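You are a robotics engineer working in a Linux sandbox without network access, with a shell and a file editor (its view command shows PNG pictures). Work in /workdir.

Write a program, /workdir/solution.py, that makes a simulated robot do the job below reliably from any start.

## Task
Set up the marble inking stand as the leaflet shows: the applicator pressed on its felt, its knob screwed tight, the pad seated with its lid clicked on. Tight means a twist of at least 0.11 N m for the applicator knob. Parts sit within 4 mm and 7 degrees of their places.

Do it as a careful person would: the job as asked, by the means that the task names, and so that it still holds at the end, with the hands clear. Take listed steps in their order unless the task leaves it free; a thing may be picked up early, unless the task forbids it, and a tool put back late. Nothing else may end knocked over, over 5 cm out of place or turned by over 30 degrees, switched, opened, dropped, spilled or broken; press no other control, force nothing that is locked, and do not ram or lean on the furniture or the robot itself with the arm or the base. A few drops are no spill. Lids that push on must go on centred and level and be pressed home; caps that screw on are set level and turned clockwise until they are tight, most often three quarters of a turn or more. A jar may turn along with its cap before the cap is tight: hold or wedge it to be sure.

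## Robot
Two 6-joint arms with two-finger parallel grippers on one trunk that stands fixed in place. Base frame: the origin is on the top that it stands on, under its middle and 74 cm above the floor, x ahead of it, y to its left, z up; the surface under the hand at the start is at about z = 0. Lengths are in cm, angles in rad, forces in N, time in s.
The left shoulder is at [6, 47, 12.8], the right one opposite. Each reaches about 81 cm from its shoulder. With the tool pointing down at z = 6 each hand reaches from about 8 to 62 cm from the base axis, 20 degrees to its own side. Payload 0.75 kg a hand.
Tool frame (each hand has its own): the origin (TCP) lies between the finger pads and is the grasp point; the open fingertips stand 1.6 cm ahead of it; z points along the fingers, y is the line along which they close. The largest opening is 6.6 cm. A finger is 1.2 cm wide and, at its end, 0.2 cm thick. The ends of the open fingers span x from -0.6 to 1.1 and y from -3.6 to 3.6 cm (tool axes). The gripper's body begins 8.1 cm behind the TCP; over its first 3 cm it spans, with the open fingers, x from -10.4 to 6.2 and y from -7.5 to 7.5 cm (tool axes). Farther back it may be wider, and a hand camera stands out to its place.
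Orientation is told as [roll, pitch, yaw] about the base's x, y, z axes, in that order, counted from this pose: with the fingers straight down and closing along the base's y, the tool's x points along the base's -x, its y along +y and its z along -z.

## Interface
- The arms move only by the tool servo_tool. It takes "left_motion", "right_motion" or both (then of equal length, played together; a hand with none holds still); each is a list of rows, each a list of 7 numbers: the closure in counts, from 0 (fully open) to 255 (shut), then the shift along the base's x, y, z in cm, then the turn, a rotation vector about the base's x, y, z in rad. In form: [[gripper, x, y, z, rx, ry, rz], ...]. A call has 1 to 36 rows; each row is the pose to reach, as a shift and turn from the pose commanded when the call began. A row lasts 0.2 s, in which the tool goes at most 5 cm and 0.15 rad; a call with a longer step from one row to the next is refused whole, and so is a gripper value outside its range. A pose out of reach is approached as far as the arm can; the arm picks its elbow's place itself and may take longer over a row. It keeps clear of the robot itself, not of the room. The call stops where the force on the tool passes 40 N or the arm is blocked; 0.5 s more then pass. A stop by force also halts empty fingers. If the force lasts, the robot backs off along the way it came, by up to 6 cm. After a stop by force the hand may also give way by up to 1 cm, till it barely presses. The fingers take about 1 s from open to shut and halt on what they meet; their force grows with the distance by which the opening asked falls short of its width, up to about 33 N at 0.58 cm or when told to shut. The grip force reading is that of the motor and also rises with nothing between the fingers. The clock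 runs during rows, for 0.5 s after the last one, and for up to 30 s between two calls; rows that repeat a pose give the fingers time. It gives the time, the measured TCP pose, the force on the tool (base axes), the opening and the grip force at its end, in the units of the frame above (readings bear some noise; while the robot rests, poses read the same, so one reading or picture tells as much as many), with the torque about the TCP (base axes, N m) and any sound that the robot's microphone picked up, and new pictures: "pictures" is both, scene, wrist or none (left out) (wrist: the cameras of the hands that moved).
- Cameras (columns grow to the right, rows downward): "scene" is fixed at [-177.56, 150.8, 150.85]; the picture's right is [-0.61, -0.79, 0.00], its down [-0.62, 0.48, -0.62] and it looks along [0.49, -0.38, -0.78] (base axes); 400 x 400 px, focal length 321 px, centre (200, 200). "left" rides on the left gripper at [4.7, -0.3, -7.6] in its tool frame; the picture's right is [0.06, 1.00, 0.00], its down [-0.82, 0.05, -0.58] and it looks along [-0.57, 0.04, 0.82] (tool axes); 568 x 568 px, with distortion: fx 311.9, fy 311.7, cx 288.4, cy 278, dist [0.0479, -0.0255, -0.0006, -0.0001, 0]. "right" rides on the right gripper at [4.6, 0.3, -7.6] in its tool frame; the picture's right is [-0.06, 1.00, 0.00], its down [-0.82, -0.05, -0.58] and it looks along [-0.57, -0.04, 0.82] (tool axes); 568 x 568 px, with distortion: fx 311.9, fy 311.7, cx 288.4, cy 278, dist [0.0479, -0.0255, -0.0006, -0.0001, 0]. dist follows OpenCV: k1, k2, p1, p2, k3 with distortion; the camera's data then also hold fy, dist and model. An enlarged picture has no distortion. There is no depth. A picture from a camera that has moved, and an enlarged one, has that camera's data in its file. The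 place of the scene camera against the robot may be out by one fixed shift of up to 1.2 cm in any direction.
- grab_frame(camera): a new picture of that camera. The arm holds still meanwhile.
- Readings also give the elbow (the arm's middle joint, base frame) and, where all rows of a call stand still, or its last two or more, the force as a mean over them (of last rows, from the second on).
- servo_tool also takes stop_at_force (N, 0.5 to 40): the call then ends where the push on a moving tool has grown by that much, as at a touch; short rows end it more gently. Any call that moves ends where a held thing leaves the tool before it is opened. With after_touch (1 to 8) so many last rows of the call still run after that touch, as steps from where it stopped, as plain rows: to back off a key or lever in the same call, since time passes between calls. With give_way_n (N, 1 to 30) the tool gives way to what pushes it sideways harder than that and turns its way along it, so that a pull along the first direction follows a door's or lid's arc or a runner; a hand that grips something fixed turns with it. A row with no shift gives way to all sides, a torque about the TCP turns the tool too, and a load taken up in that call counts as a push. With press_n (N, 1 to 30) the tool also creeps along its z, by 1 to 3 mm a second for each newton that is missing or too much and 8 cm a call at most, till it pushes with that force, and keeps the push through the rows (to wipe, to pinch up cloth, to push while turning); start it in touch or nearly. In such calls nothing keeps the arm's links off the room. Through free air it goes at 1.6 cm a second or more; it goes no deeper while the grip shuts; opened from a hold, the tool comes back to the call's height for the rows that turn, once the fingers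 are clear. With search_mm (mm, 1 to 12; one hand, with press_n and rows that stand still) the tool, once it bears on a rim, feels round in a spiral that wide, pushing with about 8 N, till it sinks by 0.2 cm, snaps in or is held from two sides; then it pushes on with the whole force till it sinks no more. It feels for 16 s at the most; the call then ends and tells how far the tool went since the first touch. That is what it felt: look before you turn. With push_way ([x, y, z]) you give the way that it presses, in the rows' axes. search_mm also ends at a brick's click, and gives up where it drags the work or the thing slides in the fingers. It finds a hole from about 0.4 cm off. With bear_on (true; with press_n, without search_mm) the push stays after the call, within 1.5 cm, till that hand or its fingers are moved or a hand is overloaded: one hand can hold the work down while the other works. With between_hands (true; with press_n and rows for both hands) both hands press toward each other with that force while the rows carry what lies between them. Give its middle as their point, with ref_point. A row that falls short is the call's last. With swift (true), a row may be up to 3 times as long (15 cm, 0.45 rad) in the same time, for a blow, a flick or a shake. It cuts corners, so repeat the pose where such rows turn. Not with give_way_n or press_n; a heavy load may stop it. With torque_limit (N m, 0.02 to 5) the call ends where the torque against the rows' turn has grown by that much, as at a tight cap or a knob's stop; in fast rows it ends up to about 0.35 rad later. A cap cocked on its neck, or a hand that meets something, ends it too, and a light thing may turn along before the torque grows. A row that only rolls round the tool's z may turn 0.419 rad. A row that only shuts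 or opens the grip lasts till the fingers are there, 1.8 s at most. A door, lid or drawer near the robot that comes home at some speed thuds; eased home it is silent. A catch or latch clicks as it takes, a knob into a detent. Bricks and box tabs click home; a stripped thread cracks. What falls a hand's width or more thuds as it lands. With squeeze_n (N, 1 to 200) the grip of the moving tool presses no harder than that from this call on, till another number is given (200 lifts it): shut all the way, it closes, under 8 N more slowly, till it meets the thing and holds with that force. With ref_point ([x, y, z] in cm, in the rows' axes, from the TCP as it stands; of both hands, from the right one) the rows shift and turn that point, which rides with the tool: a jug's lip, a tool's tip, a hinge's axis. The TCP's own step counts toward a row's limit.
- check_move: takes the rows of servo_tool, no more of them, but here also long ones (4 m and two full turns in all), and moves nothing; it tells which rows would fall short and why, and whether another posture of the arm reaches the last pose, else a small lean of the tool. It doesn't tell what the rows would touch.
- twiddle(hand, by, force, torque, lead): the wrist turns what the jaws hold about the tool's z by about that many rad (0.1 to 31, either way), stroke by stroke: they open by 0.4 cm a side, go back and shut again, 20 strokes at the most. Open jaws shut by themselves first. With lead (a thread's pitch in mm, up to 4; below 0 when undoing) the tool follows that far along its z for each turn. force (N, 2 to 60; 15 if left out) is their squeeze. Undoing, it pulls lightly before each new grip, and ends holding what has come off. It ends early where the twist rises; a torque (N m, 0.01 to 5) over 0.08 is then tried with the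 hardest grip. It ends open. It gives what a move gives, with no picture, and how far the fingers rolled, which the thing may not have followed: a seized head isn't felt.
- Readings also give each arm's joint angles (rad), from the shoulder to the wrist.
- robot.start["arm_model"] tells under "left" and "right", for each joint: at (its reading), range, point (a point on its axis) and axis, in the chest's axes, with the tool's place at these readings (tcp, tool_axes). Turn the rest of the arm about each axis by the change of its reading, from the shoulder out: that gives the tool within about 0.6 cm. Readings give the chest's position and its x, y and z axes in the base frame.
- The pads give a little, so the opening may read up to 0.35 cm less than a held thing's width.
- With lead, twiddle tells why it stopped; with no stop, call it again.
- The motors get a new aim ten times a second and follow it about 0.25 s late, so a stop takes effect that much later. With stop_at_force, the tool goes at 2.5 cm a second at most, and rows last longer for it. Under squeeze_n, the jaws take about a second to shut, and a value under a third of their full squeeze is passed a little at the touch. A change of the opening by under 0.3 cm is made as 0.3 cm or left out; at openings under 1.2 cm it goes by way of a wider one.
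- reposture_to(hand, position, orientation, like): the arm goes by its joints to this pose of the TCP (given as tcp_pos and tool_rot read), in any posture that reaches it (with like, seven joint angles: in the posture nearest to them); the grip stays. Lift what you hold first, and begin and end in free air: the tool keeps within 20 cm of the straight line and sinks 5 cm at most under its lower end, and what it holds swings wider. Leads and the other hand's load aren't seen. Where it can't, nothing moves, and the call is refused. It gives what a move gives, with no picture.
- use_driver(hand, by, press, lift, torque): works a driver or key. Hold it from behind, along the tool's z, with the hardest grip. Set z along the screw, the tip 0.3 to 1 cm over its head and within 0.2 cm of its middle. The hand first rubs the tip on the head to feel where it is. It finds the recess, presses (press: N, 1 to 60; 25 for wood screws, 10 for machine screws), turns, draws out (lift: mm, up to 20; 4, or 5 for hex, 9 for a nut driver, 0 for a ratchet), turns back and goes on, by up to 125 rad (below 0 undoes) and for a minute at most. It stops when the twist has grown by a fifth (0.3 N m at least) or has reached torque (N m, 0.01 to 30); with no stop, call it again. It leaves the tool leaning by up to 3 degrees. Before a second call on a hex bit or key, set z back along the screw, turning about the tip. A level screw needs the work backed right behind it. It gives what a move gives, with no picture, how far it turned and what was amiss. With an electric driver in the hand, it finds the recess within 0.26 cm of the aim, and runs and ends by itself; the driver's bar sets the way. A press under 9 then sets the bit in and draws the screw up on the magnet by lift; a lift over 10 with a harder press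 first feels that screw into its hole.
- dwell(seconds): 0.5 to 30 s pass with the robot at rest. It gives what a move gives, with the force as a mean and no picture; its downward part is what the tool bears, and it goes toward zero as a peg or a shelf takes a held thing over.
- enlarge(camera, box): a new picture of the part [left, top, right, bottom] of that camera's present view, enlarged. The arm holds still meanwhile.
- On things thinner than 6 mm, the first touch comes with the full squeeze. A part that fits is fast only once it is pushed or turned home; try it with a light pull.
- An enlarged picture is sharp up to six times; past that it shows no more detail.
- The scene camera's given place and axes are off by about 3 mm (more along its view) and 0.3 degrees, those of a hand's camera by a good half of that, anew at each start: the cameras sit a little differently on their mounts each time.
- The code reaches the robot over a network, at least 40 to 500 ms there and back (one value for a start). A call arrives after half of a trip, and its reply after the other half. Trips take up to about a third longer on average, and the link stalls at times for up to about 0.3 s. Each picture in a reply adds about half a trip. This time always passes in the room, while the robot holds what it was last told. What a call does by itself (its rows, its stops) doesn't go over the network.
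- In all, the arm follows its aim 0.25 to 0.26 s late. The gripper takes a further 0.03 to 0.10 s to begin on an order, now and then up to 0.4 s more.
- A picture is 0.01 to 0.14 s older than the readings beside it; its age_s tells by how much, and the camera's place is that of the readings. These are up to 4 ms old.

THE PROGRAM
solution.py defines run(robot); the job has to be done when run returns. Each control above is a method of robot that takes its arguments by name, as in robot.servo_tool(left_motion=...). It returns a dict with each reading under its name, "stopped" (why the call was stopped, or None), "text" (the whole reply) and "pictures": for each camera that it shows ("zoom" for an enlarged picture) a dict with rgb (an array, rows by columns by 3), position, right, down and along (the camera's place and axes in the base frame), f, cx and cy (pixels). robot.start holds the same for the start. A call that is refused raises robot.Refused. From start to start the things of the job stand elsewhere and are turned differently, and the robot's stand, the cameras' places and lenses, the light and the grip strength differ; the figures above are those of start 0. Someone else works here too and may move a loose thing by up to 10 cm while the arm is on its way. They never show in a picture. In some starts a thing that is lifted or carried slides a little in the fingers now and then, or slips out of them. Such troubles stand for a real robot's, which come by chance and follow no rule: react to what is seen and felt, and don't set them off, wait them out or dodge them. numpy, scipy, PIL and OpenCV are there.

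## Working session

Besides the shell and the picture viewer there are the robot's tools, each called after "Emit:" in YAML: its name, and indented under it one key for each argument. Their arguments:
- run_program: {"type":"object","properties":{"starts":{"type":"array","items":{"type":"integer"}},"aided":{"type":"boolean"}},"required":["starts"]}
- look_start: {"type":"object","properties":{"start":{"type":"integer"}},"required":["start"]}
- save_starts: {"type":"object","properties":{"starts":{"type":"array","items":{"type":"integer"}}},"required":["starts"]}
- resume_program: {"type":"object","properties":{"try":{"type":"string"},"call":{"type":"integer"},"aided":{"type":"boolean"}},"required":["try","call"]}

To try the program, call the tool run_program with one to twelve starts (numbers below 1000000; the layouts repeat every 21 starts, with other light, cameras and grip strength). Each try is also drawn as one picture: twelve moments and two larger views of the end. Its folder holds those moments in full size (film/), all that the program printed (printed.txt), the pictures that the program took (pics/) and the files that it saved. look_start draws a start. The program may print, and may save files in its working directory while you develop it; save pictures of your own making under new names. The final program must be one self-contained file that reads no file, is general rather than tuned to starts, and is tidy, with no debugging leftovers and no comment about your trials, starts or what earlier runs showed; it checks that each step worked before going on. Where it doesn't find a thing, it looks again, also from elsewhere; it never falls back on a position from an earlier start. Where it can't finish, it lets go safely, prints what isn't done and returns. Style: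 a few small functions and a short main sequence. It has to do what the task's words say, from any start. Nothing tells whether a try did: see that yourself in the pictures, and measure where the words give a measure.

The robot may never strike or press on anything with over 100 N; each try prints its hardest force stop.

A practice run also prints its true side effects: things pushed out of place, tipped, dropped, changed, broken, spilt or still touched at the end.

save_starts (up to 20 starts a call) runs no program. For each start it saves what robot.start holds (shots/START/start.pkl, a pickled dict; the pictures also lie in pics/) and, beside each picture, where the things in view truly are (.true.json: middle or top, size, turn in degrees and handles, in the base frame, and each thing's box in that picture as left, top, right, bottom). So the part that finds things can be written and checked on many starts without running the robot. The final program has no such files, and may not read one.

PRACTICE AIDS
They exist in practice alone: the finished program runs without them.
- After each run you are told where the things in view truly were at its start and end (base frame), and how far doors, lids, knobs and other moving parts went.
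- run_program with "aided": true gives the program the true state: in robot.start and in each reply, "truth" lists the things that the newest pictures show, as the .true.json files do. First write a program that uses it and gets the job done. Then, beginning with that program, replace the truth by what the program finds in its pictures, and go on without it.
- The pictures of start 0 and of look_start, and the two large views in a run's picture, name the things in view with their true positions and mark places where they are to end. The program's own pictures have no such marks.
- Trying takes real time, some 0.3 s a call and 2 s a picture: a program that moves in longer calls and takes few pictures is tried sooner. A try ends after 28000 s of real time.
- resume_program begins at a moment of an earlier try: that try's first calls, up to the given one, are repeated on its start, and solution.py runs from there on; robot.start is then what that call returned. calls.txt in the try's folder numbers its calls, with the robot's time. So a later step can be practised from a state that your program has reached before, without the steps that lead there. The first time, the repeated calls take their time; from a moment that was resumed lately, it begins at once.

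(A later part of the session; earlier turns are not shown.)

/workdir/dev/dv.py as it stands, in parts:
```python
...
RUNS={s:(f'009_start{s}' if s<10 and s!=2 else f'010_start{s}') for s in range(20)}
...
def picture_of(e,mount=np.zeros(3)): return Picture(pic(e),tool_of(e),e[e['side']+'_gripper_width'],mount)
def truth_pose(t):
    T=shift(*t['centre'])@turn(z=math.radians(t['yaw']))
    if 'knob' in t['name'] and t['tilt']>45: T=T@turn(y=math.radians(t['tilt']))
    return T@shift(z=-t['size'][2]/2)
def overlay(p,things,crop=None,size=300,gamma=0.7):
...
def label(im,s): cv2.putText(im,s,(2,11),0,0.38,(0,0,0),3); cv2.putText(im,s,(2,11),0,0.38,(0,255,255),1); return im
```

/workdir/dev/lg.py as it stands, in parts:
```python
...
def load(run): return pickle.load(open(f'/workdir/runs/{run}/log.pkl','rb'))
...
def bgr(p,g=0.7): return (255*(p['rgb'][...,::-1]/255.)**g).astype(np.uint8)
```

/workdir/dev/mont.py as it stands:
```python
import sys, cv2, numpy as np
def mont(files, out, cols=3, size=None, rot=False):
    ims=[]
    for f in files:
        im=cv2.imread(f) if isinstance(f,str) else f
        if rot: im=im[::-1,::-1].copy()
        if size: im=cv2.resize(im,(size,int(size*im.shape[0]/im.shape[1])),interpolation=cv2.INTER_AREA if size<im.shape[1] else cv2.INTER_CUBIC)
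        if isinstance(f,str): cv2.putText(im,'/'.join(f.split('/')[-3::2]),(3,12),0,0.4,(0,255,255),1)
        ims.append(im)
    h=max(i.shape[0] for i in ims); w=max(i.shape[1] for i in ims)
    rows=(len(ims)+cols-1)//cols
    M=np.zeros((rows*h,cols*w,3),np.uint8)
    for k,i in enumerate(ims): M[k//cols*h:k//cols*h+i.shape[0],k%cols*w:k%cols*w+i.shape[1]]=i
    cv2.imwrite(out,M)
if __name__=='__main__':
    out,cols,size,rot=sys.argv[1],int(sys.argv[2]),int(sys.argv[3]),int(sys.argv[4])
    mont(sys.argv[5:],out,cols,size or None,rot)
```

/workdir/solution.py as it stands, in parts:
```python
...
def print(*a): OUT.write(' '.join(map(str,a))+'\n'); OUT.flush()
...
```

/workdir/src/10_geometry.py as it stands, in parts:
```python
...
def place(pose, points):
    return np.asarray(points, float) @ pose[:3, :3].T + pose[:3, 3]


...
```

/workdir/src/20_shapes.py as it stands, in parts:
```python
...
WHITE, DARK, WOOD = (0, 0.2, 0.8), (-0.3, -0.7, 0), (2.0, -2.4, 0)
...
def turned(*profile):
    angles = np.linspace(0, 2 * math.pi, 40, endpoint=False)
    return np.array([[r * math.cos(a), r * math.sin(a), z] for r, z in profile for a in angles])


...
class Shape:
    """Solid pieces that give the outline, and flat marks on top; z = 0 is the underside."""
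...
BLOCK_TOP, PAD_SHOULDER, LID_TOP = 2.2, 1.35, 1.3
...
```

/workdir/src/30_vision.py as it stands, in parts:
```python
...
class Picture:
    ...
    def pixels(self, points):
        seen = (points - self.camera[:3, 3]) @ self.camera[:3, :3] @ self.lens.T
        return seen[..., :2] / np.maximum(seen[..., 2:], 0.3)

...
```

```bash
cd /workdir; cat src/10_geometry.py src/20_shapes.py src/30_vision.py
```

```text
import math
from dataclasses import dataclass, field
from itertools import product

import cv2
import numpy as np
from scipy.spatial.transform import Rotation

UP = np.array([0.0, 0.0, 1.0])


# ---------------------------------------------------------------- poses (4 x 4, cm and rad)

def shift(x=0.0, y=0.0, z=0.0):
    pose = np.eye(4)
    pose[:3, 3] = x, y, z
    return pose


def turn(x=0.0, y=0.0, z=0.0):
    pose = np.eye(4)
    pose[:3, :3] = Rotation.from_rotvec([x, y, z]).as_matrix()
    return pose


def offset(step):
    return shift(*step[:3]) @ turn(*step[3:])


def as_step(pose):
    return np.r_[pose[:3, 3], Rotation.from_matrix(pose[:3, :3]).as_rotvec()]


def between(a, b):
    """Pose b in the frame of pose a."""
    return np.linalg.inv(a) @ b


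def place(pose, points):
    return np.asarray(points, float) @ pose[:3, :3].T + pose[:3, 3]


def heading(pose):
    return math.atan2(pose[1, 0], pose[0, 0])


def lean(pose):
    return math.acos(np.clip(pose[2, 2], -1, 1))


DOWN = turn(y=math.pi)
HALF_TURN = turn(z=math.pi)


# ---------------------------------------------------------------- the things, as convex pieces

# Weights on log R, G, B that make a piece stand out from what lies around it.
WHITE, DARK, WOOD = (0, 0.2, 0.8), (-0.3, -0.7, 0), (2.0, -2.4, 0)


def slab(length, width, low, high, x=0.0, bevel=0.0):
    corners = np.array(list(product((-1, 1), repeat=3)), float)
    half = np.array([length, width, high - low]) / 2 - bevel
    rounding = np.array([d for d in product((0, 1), repeat=3) if any(d)], float)
    rounding *= bevel / np.linalg.norm(rounding, axis=1, keepdims=True)
    return (corners[:, None] * (half + rounding)).reshape(-1, 3) + [x, 0, (low + high) / 2]


def turned(*profile):
    angles = np.linspace(0, 2 * math.pi, 40, endpoint=False)
    return np.array([[r * math.cos(a), r * math.sin(a), z] for r, z in profile for a in angles])


@dataclass
class Shape:
    """Solid pieces that give the outline, and flat marks on top; z = 0 is the underside."""
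    name: str
    tone: tuple
    pieces: list
    marks: list = field(default_factory=list)


STAND_TOP, POCKET_FLOOR = 2.1, 1.45
SMALL_POCKET, LARGE_POCKET = -4.7, 3.6
BLOCK_TOP, PAD_SHOULDER, LID_TOP = 2.2, 1.35, 1.3

STAND = Shape("stand", WHITE,
              [np.vstack([turned((0.8, STAND_TOP)) + [8 * a, 4 * b, 0] for a in (-1, 1) for b in (-1, 1)])],
              [(slab(5.76, 3.76, STAND_TOP, STAND_TOP, SMALL_POCKET), DARK),
               (slab(7.76, 5.36, STAND_TOP, STAND_TOP, LARGE_POCKET), DARK)])
FELT = Shape("felt", WHITE, [slab(5.4, 3.4, 0, 0.3, bevel=0.1)])
BLOCK = Shape("block", WOOD, [slab(5.6, 3.6, 0, BLOCK_TOP, bevel=0.15)])
PAD = Shape("pad", DARK, [slab(7.6, 5.2, 0, PAD_SHOULDER, bevel=0.12), slab(7.2, 4.8, 1, 1.9, bevel=0.08),
                          slab(6.4, 4.0, 1, 2.3, bevel=0.12)])
LID = Shape("lid", DARK, [slab(7.6, 5.2, 0, LID_TOP, bevel=0.04)],
            [(slab(5.3, 4.25, LID_TOP, LID_TOP, 0.67), WHITE)])
KNOB = Shape("knob", WOOD, [turned((1.0, 0), (1.0, 0.3), (0.78, 0.8)), turned((0.78, 0.8), (0.78, 1.3), (0.9, 1.5)),
                            turned((0.78, 1.3), (1.25, 2.0), (1.4, 2.5), (1.4, 3.0), (1.15, 3.55), (0.8, 3.8))])


def finger(width, side):
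    """Tip corners (near and far from the camera) and a point up each of their edges, in the tool frame."""
    points = np.array([[1.13, 0, 1.55], [0.08, 0, 1.55], [1.76, 2.3, -2.43], [-1.62, 0.47, -3.0]])
    return (points + [0, width / 2, 0]) * [1, side, 1]


# ---------------------------------------------------------------- seeing

class Picture:
    """An undistorted hand picture, its camera's pose and the pixels that the fingers hide."""

    def __init__(self, shot, tool, width, mount):
        self.lens = np.array([[shot["f"], 0, shot["cx"]], [0, shot.get("fy", shot["f"]), shot["cy"]], [0, 0, 1]])
        size = shot["rgb"].shape[1::-1]
        maps = cv2.initUndistortRectifyMap(self.lens, np.array(shot.get("dist", [0.0] * 5)), None, self.lens,
                                           size, cv2.CV_32FC1)
        self.rgb = cv2.remap(shot["rgb"], *maps, cv2.INTER_CUBIC, borderMode=cv2.BORDER_REPLICATE)
        self.log = np.log(cv2.GaussianBlur(self.rgb.astype(np.float32), (0, 0), 0.7) + 20)
        self.tool = tool
        self.camera = shift(*(np.array(shot["position"]) + tool[:3, :3] @ mount))
        self.camera[:3, :3] = Rotation.from_matrix(np.array([shot["right"], shot["down"], shot["along"]]).T).as_matrix()
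        self.border = (np.minimum(*maps) < 2) | (maps[0] > size[0] - 3) | (maps[1] > size[1] - 3)
        self.hidden = self.border | self.mask([self.finger_outline(width, side) for side in (-1, 1)], 4)

    def pixels(self, points):
        seen = (points - self.camera[:3, 3]) @ self.camera[:3, :3] @ self.lens.T
        return seen[..., :2] / np.maximum(seen[..., 2:], 0.3)

    def finger_outline(self, width, side):
        near, far, outer, inner = self.pixels(place(self.tool, finger(width, side)))
        return np.array([outer, near, far, far + 9 * (inner - far), outer + [side * 900, 900], outer + [side * 900, -20]])

    def mask(self, polygons, margin):
        mask = np.zeros(self.rgb.shape[:2], np.uint8)
        for polygon in polygons:
            cv2.fillPoly(mask, [np.round(polygon).astype(np.int32)], 1)
        return cv2.dilate(mask, np.ones((2 * margin + 1,) * 2, np.uint8)) > 0

    def hull(self, points):
        return cv2.convexHull(self.pixels(points).astype(np.float32))[:, 0]

    def covered(self, things, margin=4):
        return self.mask([self.hull(place(pose, piece)) for shape, pose in things for piece in shape.pieces], margin)


def lookup(image, pixels, outside=0):
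    pixels = pixels.astype(np.float32)
    flat = pixels.reshape(len(pixels), -1, 2)
    values = cv2.remap(image, flat[..., 0], flat[..., 1], cv2.INTER_LINEAR, borderValue=(outside,) * 3)
    return values.reshape(pixels.shape[:-1] + image.shape[2:])


def outline(picture, shape, pose):
    """Points (own frame) along a shape's outline and marks, with outward pixel normals and tones."""
    hulls = [picture.hull(place(pose, piece)) for piece in shape.pieces]
    found = []
    for index, (cloud, tone) in enumerate([(piece, shape.tone) for piece in shape.pieces] + shape.marks):
        pixels = picture.pixels(place(pose, cloud))
        ring = cv2.convexHull(pixels.astype(np.float32), returnPoints=False)[:, 0]
        sides = pixels[np.roll(ring, -1)] - pixels[ring]
        lengths = np.linalg.norm(sides, axis=1)
        ends = np.cumsum(lengths)
        along = np.arange(1, ends[-1], max(2.5, ends[-1] / 110))
        k = np.searchsorted(ends, along)
        back = ((ends[k] - along) / lengths[k])[:, None]
        points = cloud[ring[k]] * back + cloud[np.roll(ring, -1)[k]] * (1 - back)
        normals = sides[k][:, ::-1] * [1, -1] / lengths[k, None]
        keep = np.ones(len(points), bool)
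        for other, hull in enumerate(hulls):
            if other != index < len(hulls):
                probes = picture.pixels(place(pose, points)) + normals
                keep &= [cv2.pointPolygonTest(hull, tuple(p), False) < 0 for p in probes]
        found.append((points[keep], normals[keep], np.tile(tone, (keep.sum(), 1))))
    return [np.vstack(column) for column in zip(*found)]


def edge_profiles(picture, pixels, normals, tones, hidden, reach):
    """How sharply the tone falls outward, at each half pixel within reach of the expected edge."""
    steps = np.arange(-reach - 1, reach + 1.1, 0.5)
    lines = pixels[:, None] + steps[:, None] * normals[:, None]
    beside = normals[:, None, ::-1] * [1, -1]
    tone = sum(lookup(picture.log, lines + k * beside) for k in (-2, -1, 0, 1, 2)) / 5 @ tones[:, :, None]
    blind = lookup(hidden, lines, outside=1) > 0
    fall = (tone[:, :-4, 0] - tone[:, 4:, 0]) * ~(blind[:, :-4] | blind[:, 4:])
    return np.maximum(fall, 0), ~blind[:, 2:-2]


def search(profiles, slopes, centre, spread):
    """The pose step, drawn about centre, that puts the outline on the strongest edges."""
    random = np.random.default_rng(0)
    rows, middle = np.arange(len(profiles)), profiles.shape[1] // 2
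    profiles = profiles / (profiles.max(axis=1, keepdims=True) + 0.08)
    mean, scatter = np.zeros(6), np.diag(spread ** 2)
    for blur in middle / 14 * 0.68 ** np.arange(7):
        soft = cv2.dilate(profiles, np.ones((1, 2 * round(blur) + 1), np.uint8))
        soft = np.pad(cv2.GaussianBlur(soft, (0, 0), blur + 0.5, sigmaY=0.01), ((0, 0), (1, 1)))
        steps = random.multivariate_normal(mean, scatter, 1500)
        columns = np.clip(np.round(2 * steps @ slopes.T).astype(int) + middle + 1, 0, 2 * middle + 2)
        score = soft[rows, columns].mean(axis=1) - 0.004 * (((steps - centre) / spread) ** 2).sum(axis=1)
        best = steps[np.argsort(score)[-40:]]
        mean, scatter = best.mean(axis=0), 1.5 * np.cov(best.T)
    return best[-1]


def nearest_edges(profiles):
    """Distance to each profile's main peak, favouring near ones, and that peak's height."""
    steps = (np.arange(profiles.shape[1]) - profiles.shape[1] // 2) / 2
    k = 1 + np.argmax((profiles * np.exp(-0.5 * (steps / (0.8 * steps[-1])) ** 2))[:, 1:-1], axis=1)
    low, top, high = (profiles[np.arange(len(k)), k + d] for d in (-1, 0, 1))
    return steps[k] + np.clip(0.25 * (low - high) / np.minimum(low - 2 * top + high, -1e-6), -1, 1), top


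@dataclass
class Fit:
    pose: np.ndarray
    support: float = 0.0
    shown: float = 0.0


def fit(picture, shape, guess, spread, behind=()):
    """Fit a shape's pose to the picture's edges; spread is the guess's uncertainty in the shape's own axes."""
    spread = np.array(spread, float)
    hidden = (picture.hidden | picture.covered(behind)).astype(np.float32)
    pose = guess
    for wide, reach in ((1, 40), (0.4, 14), (0, 4), (0, 3), (0, 3), (0, 3)):
        points, normals, tones = outline(picture, shape, pose)
        pixels = picture.pixels(place(pose, points))
        slopes = np.stack([((picture.pixels(place(pose @ offset(1e-4 * axis), points)) - pixels) * normals).sum(axis=1)
                           for axis in np.eye(6)], axis=1) / 1e-4
        pull = as_step(between(pose, guess))
        if wide:
            reach = int(np.clip(3 * wide * np.linalg.norm(slopes * spread, axis=1).mean(), 5, reach))
        profiles, clear = edge_profiles(picture, pixels, normals, tones, hidden, reach)
        shown = clear[:, 2 * reach - 3:2 * reach + 4].all(axis=1)
        if shown.sum() < 15:
            return Fit(guess)
        if wide:
            pose = pose @ offset(search(profiles[shown], slopes[shown], pull, spread))
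            continue
        misses, heights = nearest_edges(profiles)
        step = np.zeros(6)
        for _ in range(5):
            weights = shown * np.minimum(heights / 0.1, 1) ** 2 / (1 + ((misses - slopes @ step) / 0.7) ** 2) ** 2
            step = np.linalg.solve(slopes.T * weights @ slopes + np.diag(spread ** -2),
                                   slopes.T @ (weights * misses) + pull / spread ** 2)
        pose = pose @ offset(step)
    return Fit(pose, ((np.abs(misses) < 1.2) & (heights > 0.05))[shown].mean(), shown.mean())
```

```bash
cd /workdir; cat dev/base.py dev/dv.py dev/lg.py; cat /tmp/c.py /tmp/d.py
```

```text
import numpy as np, cv2, math, pickle
from scipy.spatial.transform import Rotation as Rot
R0 = np.diag([-1.0, 1.0, -1.0])
def rpy_to_R(rpy): return Rot.from_euler('xyz', rpy).as_matrix() @ R0
def R_to_rpy(R): return Rot.from_matrix(R @ R0).as_euler('xyz')
class Arm:
    def __init__(s, robot, side):
        s.robot, s.side = robot, side
        s.r = robot.start; s.grip = 0
    @property
    def p(s): return np.array(s.r[s.side + '_tcp_pos'])
    @property
    def R(s): return rpy_to_R(s.r[s.side + '_tool_rot'])
    def move(s, p=None, R=None, grip=None, step=4.0, **kw):
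        d = np.zeros(3) if p is None else np.array(p) - s.p
        w = np.zeros(3) if R is None else Rot.from_matrix(R @ s.R.T).as_rotvec()
        if grip is not None: s.grip = grip
        n = int(max(1, math.ceil(np.linalg.norm(d) / step), math.ceil(np.linalg.norm(w) / 0.14)))
        rows = [[s.grip, *(d * k / n), *(w * k / n)] for k in range(1, n + 1)]
        rows = [[float(v) for v in r] for r in rows]
        s.r = s.robot.servo_tool(**{s.side + '_motion': rows}, **kw)
        return s.r
def ik(side, p, R):
    s = 1 if side == 'right' else -1
    w = np.array(p) - 20 * R[:, 2] - [6, -47 * s, 12.8]
    r, d = math.hypot(w[0], w[1]), np.linalg.norm(w)
    if d > 60.3 or d < 5: return None
    a = math.atan2(w[1], w[0])
    up = math.atan2(r, w[2]) - math.acos((30.59**2 + d*d - 900) / (2*30.59*d))
    fore = math.atan2(r, w[2]) + math.acos((900 + d*d - 30.59**2) / (60*d))
    e = (Rot.from_euler('ZY', [a, fore]).inv() * Rot.from_matrix(R)).as_euler('ZYZ')
    q = np.array([s*a, up - 0.1974, 0, fore - up + 0.1974, s*e[0], e[1], s*e[2]])
    elbow = np.array([6, -47*s, 12.8]) + 30.59*np.array([math.sin(up)*math.cos(a), math.sin(up)*math.sin(a), math.cos(up)])
    return q, elbow
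CAM = {'left': (np.array([4.7,-0.3,-7.6]), np.array([-0.57,0.04,0.82])), 'right': (np.array([4.6,0.3,-7.6]), np.array([-0.57,-0.04,0.82]))}
LOG = []
def log(tag, r, side):
    LOG.append({'tag': tag, 'side': side, **{k: v for k, v in r.items() if k != 'text'}})
def save():
    pickle.dump(LOG, open('log.pkl', 'wb'))
def rz(a): return Rot.from_rotvec([0, 0, a]).as_matrix()
def goto(A, p, R, grip=None, pictures='none', **kw):
    p = np.array(p, float); p0, Ra = A.p, A.R
    s = 1 if A.side == 'right' else -1
    qa, qb = s * A.r[A.side + '_joint angles'][6], s * ik(A.side, p, R)[0][6]
    Za, Zb = Ra @ rz(-qa), R @ rz(-qb)
    w = Rot.from_matrix(Zb @ Za.T).as_rotvec()
    n = int(max(1, math.ceil(np.linalg.norm(p - p0) / 4), math.ceil((np.linalg.norm(w) + abs(qb - qa)) / 0.14)))
    if grip is not None: A.grip = grip
    path = [(p0 + (p - p0) * k / n, Rot.from_rotvec(w * k / n).as_matrix() @ Za @ rz(qa + (qb - qa) * k / n)) for k in range(n + 1)]
    for i in range(0, n, 20):
        rows = [[A.grip, *map(float, pp - path[i][0]), *map(float, Rot.from_matrix(RR @ path[i][1].T).as_rotvec())] for pp, RR in path[i + 1:i + 21]]
        A.r = A.robot.servo_tool(**{A.side + '_motion': rows}, pictures=pictures if i + 20 >= n else 'none', **kw)
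        if A.r['stopped']: print('stopped', A.r['stopped']); break
    return A.r
def view(A, tag, target, dist, rpy, zoom=None):
    R = rpy_to_R(rpy)
    c, a = CAM[A.side]
    a = a + np.array([0.82,0,0.58])*0.25; a/=np.linalg.norm(a)
    p = np.array(target) - R @ a * dist - R @ c
    k = ik(A.side, p, R)
    if k is None or abs(k[1][1]) > 53: print('skip', tag, k); return
    goto(A, [*A.p[:2], max(A.p[2], 14)], A.R)
    goto(A, [*p[:2], max(p[2], 14)], R)
    r = goto(A, p, R, pictures='wrist')
    log(tag, r, A.side)
    print(tag, A.side, target, p.round(2), r[A.side+'_tcp_pos'], r[A.side+'_tool_rot'], r['stopped'])
    if zoom:
        pic = r['pictures'][A.side]
        v = np.array(target) - pic['position']
        u = pic['cx'] + pic['f'] * v @ pic['right'] / (v @ pic['along']); w = pic['cy'] + pic['f'] * v @ pic['down'] / (v @ pic['along'])
        u, w = np.clip([u, w], zoom, 568 - zoom)
        log(tag, A.robot.enlarge(camera=A.side, box=[int(u-zoom), int(w-zoom), int(u+zoom), int(w+zoom)]), A.side)
    return r
def fk(side, q):
    s = 1 if side == 'right' else -1
    a, up, fore = s*q[0], q[1] + 0.1974, q[1] + q[3]
    R = (Rot.from_euler('ZY', [a, fore]) * Rot.from_euler('ZYZ', [s*q[4], q[5], s*q[6]])).as_matrix()
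    r, z = 30.59*math.sin(up) + 30*math.sin(fore), 30.59*math.cos(up) + 30*math.cos(fore)
    return np.array([6 + r*math.cos(a), -47*s + r*math.sin(a), 12.8 + z]) + 20*R[:, 2], R
import sys, glob, pickle, os, time
sys.path.insert(0,'/workdir/dev')
for _f in sorted(glob.glob('/workdir/src/*.py')): exec(compile(open(_f).read(), _f, 'exec'))
from lg import load, pic, bgr
from mont import mont
np.set_printoptions(precision=2,suppress=True,linewidth=200)
NAMES={'white blending felt':FELT,'applicator block':BLOCK,'applicator knob':KNOB,'small solvent pad':PAD,'solvent pad lid':LID,'marble inking stand':STAND}
RUNS={s:(f'009_start{s}' if s<10 and s!=2 else f'010_start{s}') for s in range(20)}
def tool_of(e,side=None):
    side=side or e['side']; T=shift(*e[side+'_tcp_pos']); T[:3,:3]=Rotation.from_euler('xyz',e[side+'_tool_rot']).as_matrix(); return T@DOWN
def picture_of(e,mount=np.zeros(3)): return Picture(pic(e),tool_of(e),e[e['side']+'_gripper_width'],mount)
def truth_pose(t):
    T=shift(*t['centre'])@turn(z=math.radians(t['yaw']))
    if 'knob' in t['name'] and t['tilt']>45: T=T@turn(y=math.radians(t['tilt']))
    return T@shift(z=-t['size'][2]/2)
def overlay(p,things,crop=None,size=300,gamma=0.7):
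    im=(255*(p.rgb[...,::-1]/255.)**gamma).astype(np.uint8)
    if crop is None:
        q=np.vstack([p.pixels(place(things[0][1],c)) for c in things[0][0].pieces]); c=(q.min(0)+q.max(0))/2; h=(q.max(0)-q.min(0)).max()/2+14
    else: c,h=np.array(crop[:2],float),crop[2]
    k=size/(2*h); M=np.array([[k,0,size/2-k*c[0]],[0,k,size/2-k*c[1]]])
    im=cv2.warpAffine(im,M,(size,size),flags=cv2.INTER_CUBIC)
    for j,(sh,T) in enumerate(things):
        for u in p.pixels(place(T,outline(p,sh,T)[0]))[::2]:
            cv2.circle(im,tuple(int(x) for x in np.clip((M@[*u,1])*16,-1e5,1e5)),10,[(0,255,0),(0,0,255),(255,0,255),(255,255,0)][j%4],-1,cv2.LINE_AA,4)
    return im
def label(im,s): cv2.putText(im,s,(2,11),0,0.38,(0,0,0),3); cv2.putText(im,s,(2,11),0,0.38,(0,255,255),1); return im
import pickle, cv2, numpy as np
def load(run): return pickle.load(open(f'/workdir/runs/{run}/log.pkl','rb'))
def pic(e):
    p=e['pictures']; return p.get('zoom') or p.get(e['side'])
def bgr(p,g=0.7): return (255*(p['rgb'][...,::-1]/255.)**g).astype(np.uint8)
import sys; sys.path.insert(0,'/workdir/dev')
from dv import *
rs=np.random.default_rng(1); res={}; t0=time.time(); n=0
for s,r in RUNS.items():
    for e in load(r):
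        if e['tag'] not in NAMES or 'knob' in e['tag']: continue
        t=[t for t in e['truth'] if t['name']==e['tag']]
        if not t: continue
        p=picture_of(e); sh=NAMES[e['tag']]; G=truth_pose(t[0])
        sp=np.array([.7,.7,.5,.15,.15,.1]) if sh is not STAND else np.array([.7,.7,.5,.05,.05,.06])
        fs=[]
        for k in range(3):
            g=G@offset(rs.normal(size=6)*[.4,.4,.3,.02,.02,.05])
            f=fit(p,sh,g,sp)
            if sh is LID: f=max(f,fit(p,sh,g@HALF_TURN,sp),key=lambda f:f.support)
            fs.append(f); n+=1
        b=max(fs,key=lambda f:f.support)
        d=np.array([as_step(between(b.pose,f.pose)) for f in fs])
        res.setdefault(sh.name,[]).append((s,b.support,min(f.support for f in fs),np.abs(d[:,:3]).max(),np.degrees(np.abs(d[:,3:]).max()),np.linalg.norm(as_step(between(G,b.pose))[:3]),math.degrees(lean(b.pose))-t[0]['tilt'],p,b))
print((time.time()-t0)/n)
ims=[]
for k,v in res.items():
    a=np.array([x[:7] for x in v]); print(k,len(a),'support',np.percentile(a[:,1],[0,10,50]),'minsup',np.percentile(a[:,2],[0,10,50]),'dpos',np.percentile(a[:,3],[50,90,100]),'drot',np.percentile(a[:,4],[50,90,100]),'err',np.percentile(a[:,5],[50,100]),'tilt',np.percentile(a[:,6],[0,50,100]))
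    for x in sorted(v,key=lambda x:x[1])[:4]: ims.append(label(overlay(x[7],[(NAMES[[n for n in NAMES if NAMES[n].name==k][0]],x[8].pose)],size=240),f'{k} {x[0]} {x[1]:.2f}'))
mont(ims,'/tmp/m.png',5)
import sys,json; sys.path.insert(0,'/workdir/dev')
import dv; from dv import *
import fit0
from scipy.optimize import least_squares
def rd(f):
    p=json.load(open(f.replace('.png','.json'))); p['rgb']=cv2.imread(f)[...,::-1].copy(); return p
v=fit0.View(rd('/workdir/runs/004_start0/pics/019_zoom.png'))
k=568/500
uv=np.array([(108,716),(222,656),(416,764),(309,868),(108,783),(303,945),(406,840),(258,734),(259,699)],float); uv=567-(uv-[0,500])*k
def P(h,H): return np.array([(2.75,1.75,h),(2.75,-1.75,h),(-2.75,-1.75,h),(-2.75,1.75,h),(2.75,1.75,0),(-2.75,1.75,0),(-2.75,-1.75,0),(0,0,h),(0,0,H)])
T0=np.linalg.inv(v.T)@shift(27.2,25.8,.8)
r=least_squares(lambda x:(v.proj(place(T0@offset(x[:6]),P(*x[6:])))-uv).ravel(),[0,0,0,0,0,0,2.2,3]); print(r.x,abs(r.fun).max())
T=T0@offset(r.x[:6]); print('stud dia',29*k/v.K[0,0]*place(T,[0,0,2.5])[2])
def blk(p): return fit0.box(5.6,3.6,0,p['h'],trim=.3),[fit0.solid(5.6,3.6,0,p['h'])]
print(fit0.bundle([v],[T],blk,dict(h=r.x[6]),['h'],ranges=(5,4,3,3))[::2])
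# knob profile from silhouettes
data=[]
for s,rn in RUNS.items():
    e=[e for e in load(rn) if e['tag']=='applicator knob'][1]; t=[t for t in e['truth'] if t['name']==e['tag']]
    if not t or s in(0,9): continue
    p=picture_of(e); G=truth_pose(t[0])
    fs=[fit(p,KNOB,G@shift(z=1.9)@turn(x=a)@shift(z=-1.9),[.8,.8,.8,.12,.12,1e-3]) for a in (0,math.pi)]
    f=max(fs,key=lambda f:f.support); print(s,t[0]['tilt'],[round(f.support,2) for f in fs],round(math.degrees(lean(f.pose))),end='; ')
    if f.support>.5: data.append([p,f.pose])
prof=np.array([(1.0,0),(1.0,0.3),(0.78,0.8),(0.78,1.3),(1.25,2.0),(1.4,2.5),(1.4,3.0),(1.15,3.55),(0.8,3.8)])
def mk(pr): return Shape('knob',WOOD,[turned(*pr[:3]),turned(*pr[2:4]),turned(*pr[3:5]),turned(*pr[4:])])
import matplotlib; matplotlib.use('Agg')
import matplotlib.pyplot as plt
fig,ax=plt.subplots(figsize=(9,4))
for p,T in data:
    pts,n,tones=outline(p,KNOB,T); px=p.pixels(place(T,pts))
    pr,cl=edge_profiles(p,px,n,tones,p.hidden.astype(np.float32),5); m,h=nearest_edges(pr)
    Pw=place(T,pts); d=(Pw-p.camera[:3,3])@p.camera[:3,2]
    Q=place(np.linalg.inv(T),Pw+(n*m[:,None]*d[:,None]/312)@p.camera[:3,:2].T)
    ax.plot(Q[:,2],np.hypot(Q[:,0],Q[:,1]),'.',ms=2)
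ax.plot(prof[:,1],prof[:,0],'k-'); ax.grid(); ax.set_aspect('equal'); ax.set_ylim(0.4,1.6); fig.savefig('/tmp/m.png',dpi=110,bbox_inches='tight')
```

```bash
cd /workdir; ls runs/004_start0/pics | grep png; cat > /tmp/e.py <<'E'
import sys; sys.path.insert(0,'/workdir/dev')
from dv import *
ims=[]
for s,rn in RUNS.items():
    e=[e for e in load(rn) if e['tag']=='applicator knob'][1]; t=[t for t in e['truth'] if t['name']==e['tag']]
    if not t: continue
    p=picture_of(e); G=truth_pose(t[0])
    c=p.pixels(place(G,[0,0,1.9]))
    im=overlay(p,[],crop=(c[0],c[1],75),size=260)
    ims.append(label(im,f"{s} tilt {t[0]['tilt']} yaw {t[0]['yaw']} z {t[0]['centre'][2]}"))
mont(ims,'/tmp/m.png',5)
E
python3 /tmp/e.py
```

```text
000_left.png
000_right.png
000_scene.png
003_left.png
004_zoom.png
008_left.png
009_zoom.png
013_left.png
014_zoom.png
018_left.png
019_zoom.png
023_left.png
024_zoom.png
029_right.png
030_zoom.png
033_right.png
```

View /tmp/m.png

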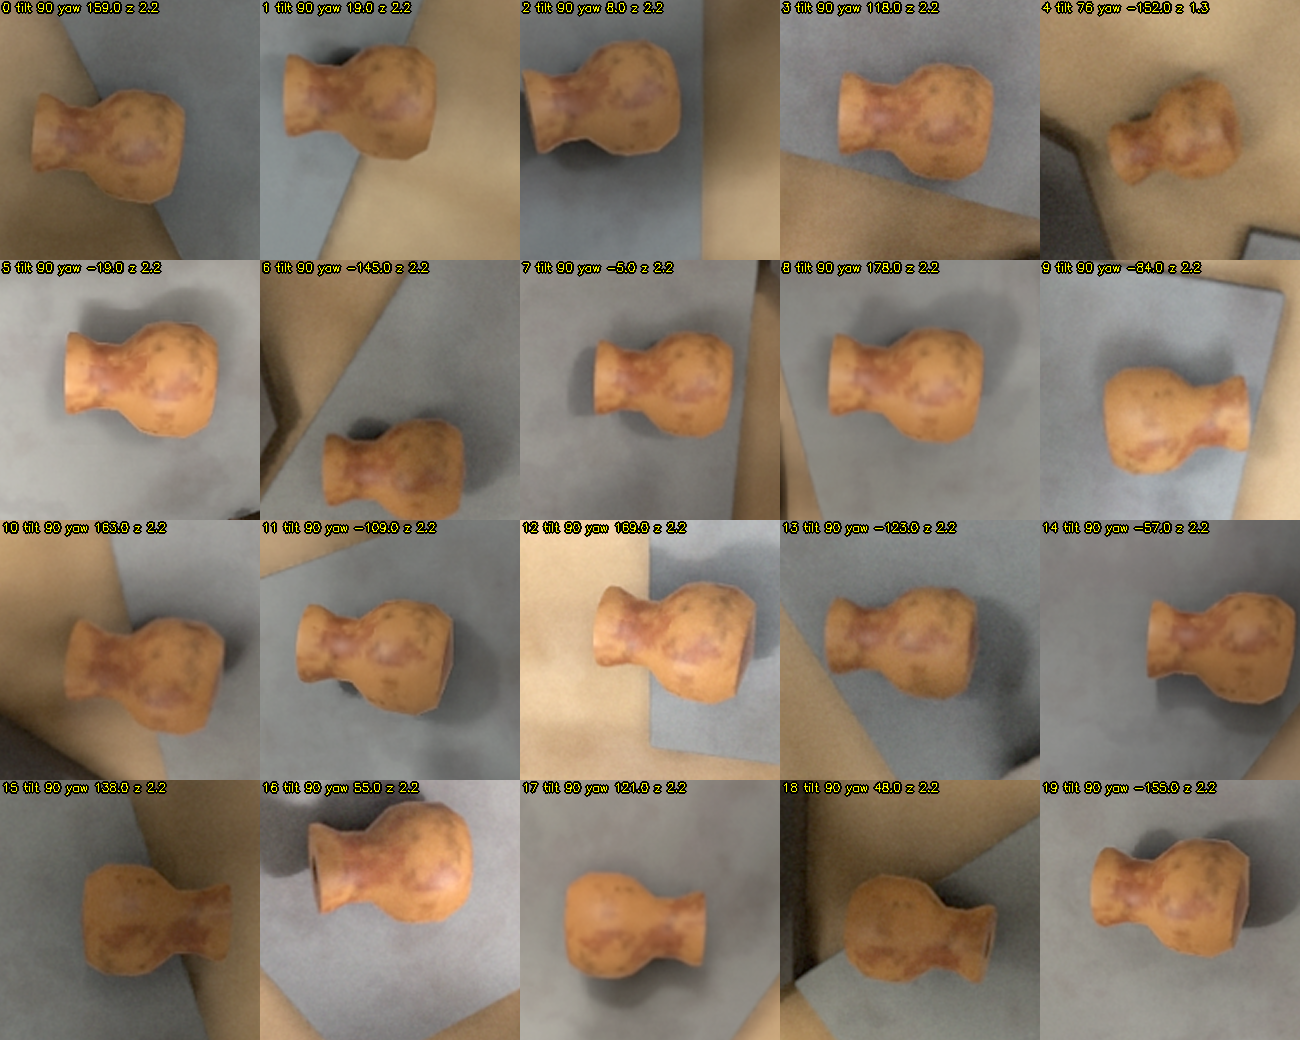

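```bash
cd /workdir; cat > /tmp/e.py <<'E'
import sys; sys.path.insert(0,'/workdir/dev')
from dv import *
ims=[]
for s in (5,7,8,17,3):
    rn=RUNS[s]
    e=[e for e in load(rn) if e['tag']=='applicator knob'][1]; t=[t for t in e['truth'] if t['name']==e['tag']]
    p=picture_of(e); G=truth_pose(t[0])
    c=p.pixels(place(G,[0,0,1.9])); h=75;k=6
    M=np.array([[k,0,k*h-k*c[0]],[0,k,k*h-k*c[1]]])
    im=cv2.warpAffine(p.rgb.astype(np.float32),M,(2*h*k,)*2,flags=cv2.INTER_CUBIC)
    o=cv2.GaussianBlur(im[...,0]-im[...,2],(0,0),2)
    th=(np.median(o)+np.median(o[400:500,400:500]))/2
    n,l,st,ce=cv2.connectedComponentsWithStats((o>th).astype(np.uint8)); m=l==l[450,450]
    y,x=np.nonzero(m); P=np.c_[x,y]-np.array([x.mean(),y.mean()]); u=np.linalg.svd(P,full_matrices=False)[2]
    a,b=P@u[0],P@u[1]
    if abs(a.min())<a.max(): a=-a
    a-=a.min(); w=b.max()-b.min(); sc=2.8/w
    print(s,'len',a.max()*sc, np.array([(np.ptp(b[abs(a*sc-z)<0.02])*sc/2 if (abs(a*sc-z)<0.02).any() else 0) for z in np.arange(0.1,3.85,0.15)]))
print(np.arange(0.1,3.85,0.15))
E
python3 /tmp/e.py; python3 dev/mont.py /tmp/m.png 3 430 0 runs/004_start0/pics/0{04,09,14,19,24,30}_zoom.png
```

```text
5 len 3.8422254604308064 [0.98 0.99 0.95 0.88 0.82 0.75 0.75 0.77 0.78 0.83 0.95 1.07 1.17 1.24 1.32 1.36 1.39 1.4  1.39 1.37 1.35 1.29 1.25 1.17 1.04]
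7 len 3.7903066582111093 [0.95 0.99 0.96 0.89 0.83 0.78 0.77 0.77 0.78 0.84 0.96 1.09 1.2  1.28 1.34 1.37 1.39 1.39 1.38 1.37 1.37 1.32 1.24 1.16 0.94]
8 len 3.8915764894979876 [0.92 1.   0.98 0.92 0.83 0.78 0.76 0.78 0.79 0.81 0.92 1.04 1.17 1.25 1.32 1.37 1.39 1.4  1.39 1.37 1.36 1.34 1.29 1.21 1.12]
17 len 3.8380048463872325 [0.91 0.96 0.93 0.86 0.79 0.73 0.74 0.76 0.77 0.84 0.96 1.09 1.21 1.3  1.34 1.38 1.4  1.4  1.39 1.38 1.36 1.33 1.26 1.16 1.  ]
3 len 3.8611436217307533 [0.93 1.   0.97 0.9  0.83 0.79 0.8  0.8  0.8  0.84 0.96 1.09 1.21 1.31 1.34 1.37 1.39 1.39 1.38 1.36 1.36 1.34 1.27 1.19 1.07]
[0.1  0.25 0.4  0.55 0.7  0.85 1.   1.15 1.3  1.45 1.6  1.75 1.9  2.05 2.2  2.35 2.5  2.65 2.8  2.95 3.1  3.25 3.4  3.55 3.7 ]
```

View /tmp/m.png

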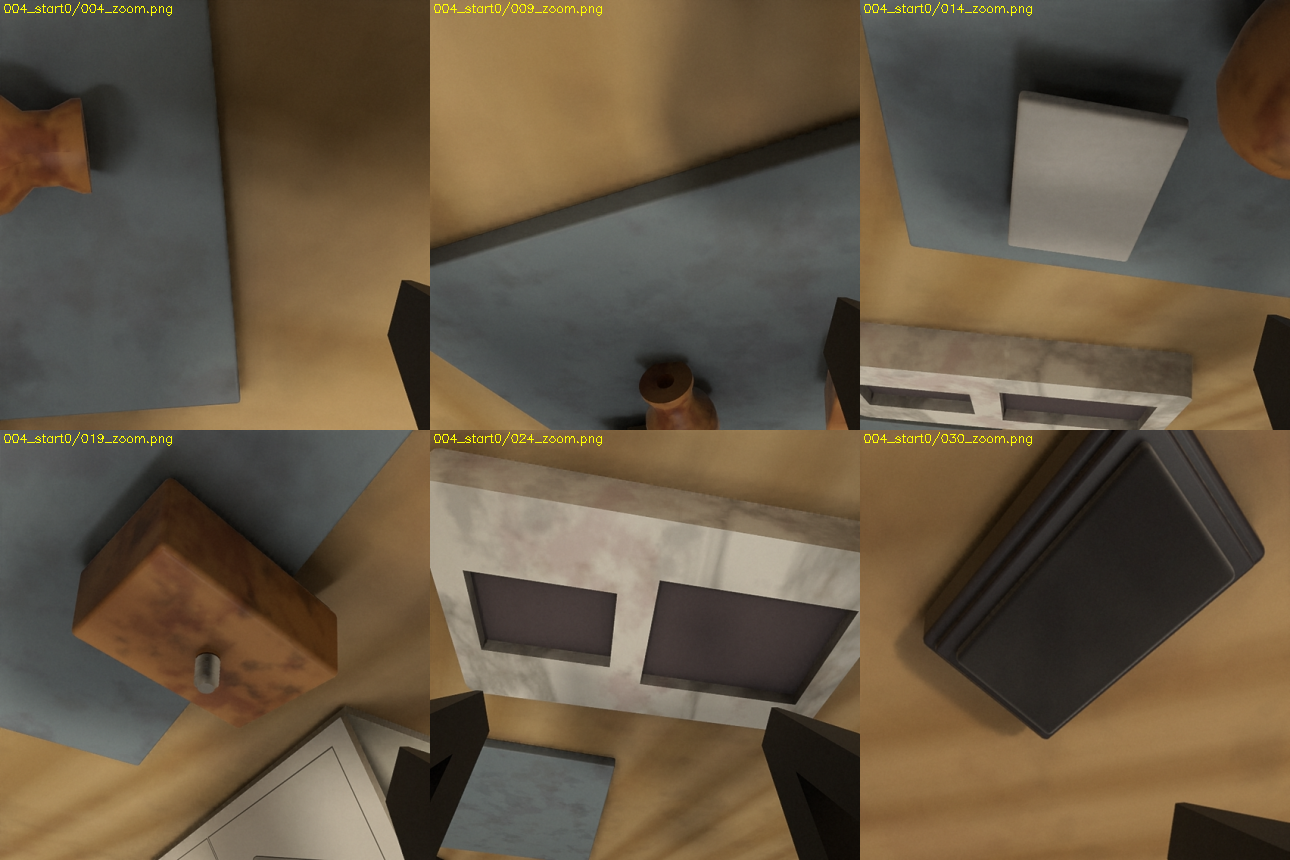

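```bash
cd /workdir; python3 - <<'E'
import re
s=open('src/20_shapes.py').read()
s=s.replace("BLOCK_TOP, PAD_SHOULDER, LID_TOP = 2.2, 1.35, 1.3","BLOCK_TOP, STUD_TOP, PAD_SHOULDER, PAD_TOP, LID_TOP, KNOB_TOP = 1.85, 3.0, 1.35, 2.3, 1.3, 3.8")
a=s.index('KNOB = Shape'); b=s.index('def finger')
s=s[:a]+'''KNOB = Shape("knob", WOOD, [turned((0.98, 0), (1.0, 0.3), (0.77, 0.8)), turned((0.77, 0.8), (0.77, 1.38)),
                            turned((0.77, 1.38), (1.09, 1.75), (1.3, 2.07), (1.39, 2.45), (1.4, 2.7), (1.36, 3.1),
                                   (1.2, 3.5), (0.95, KNOB_TOP))])


'''+s[b:]
open('src/20_shapes.py','w').write(s)
E
cat > /tmp/e.py <<'E'
import sys; sys.path.insert(0,'/workdir/dev')
from dv import *
ims=[]
for s in map(int,sys.argv[1:]):
    for e in load(RUNS[s]):
        if e['tag']!='survey': continue
        p=picture_of(e)
        ims.append(label(cv2.resize(cv2.rotate(bgr({'rgb':p.rgb},0.8),cv2.ROTATE_180),(340,340),interpolation=cv2.INTER_AREA),f"{s} {e['side']}"))
mont(ims,'/tmp/m.png',4)
E
python3 /tmp/e.py 0 9 12 15
```

```text
(no output)
```

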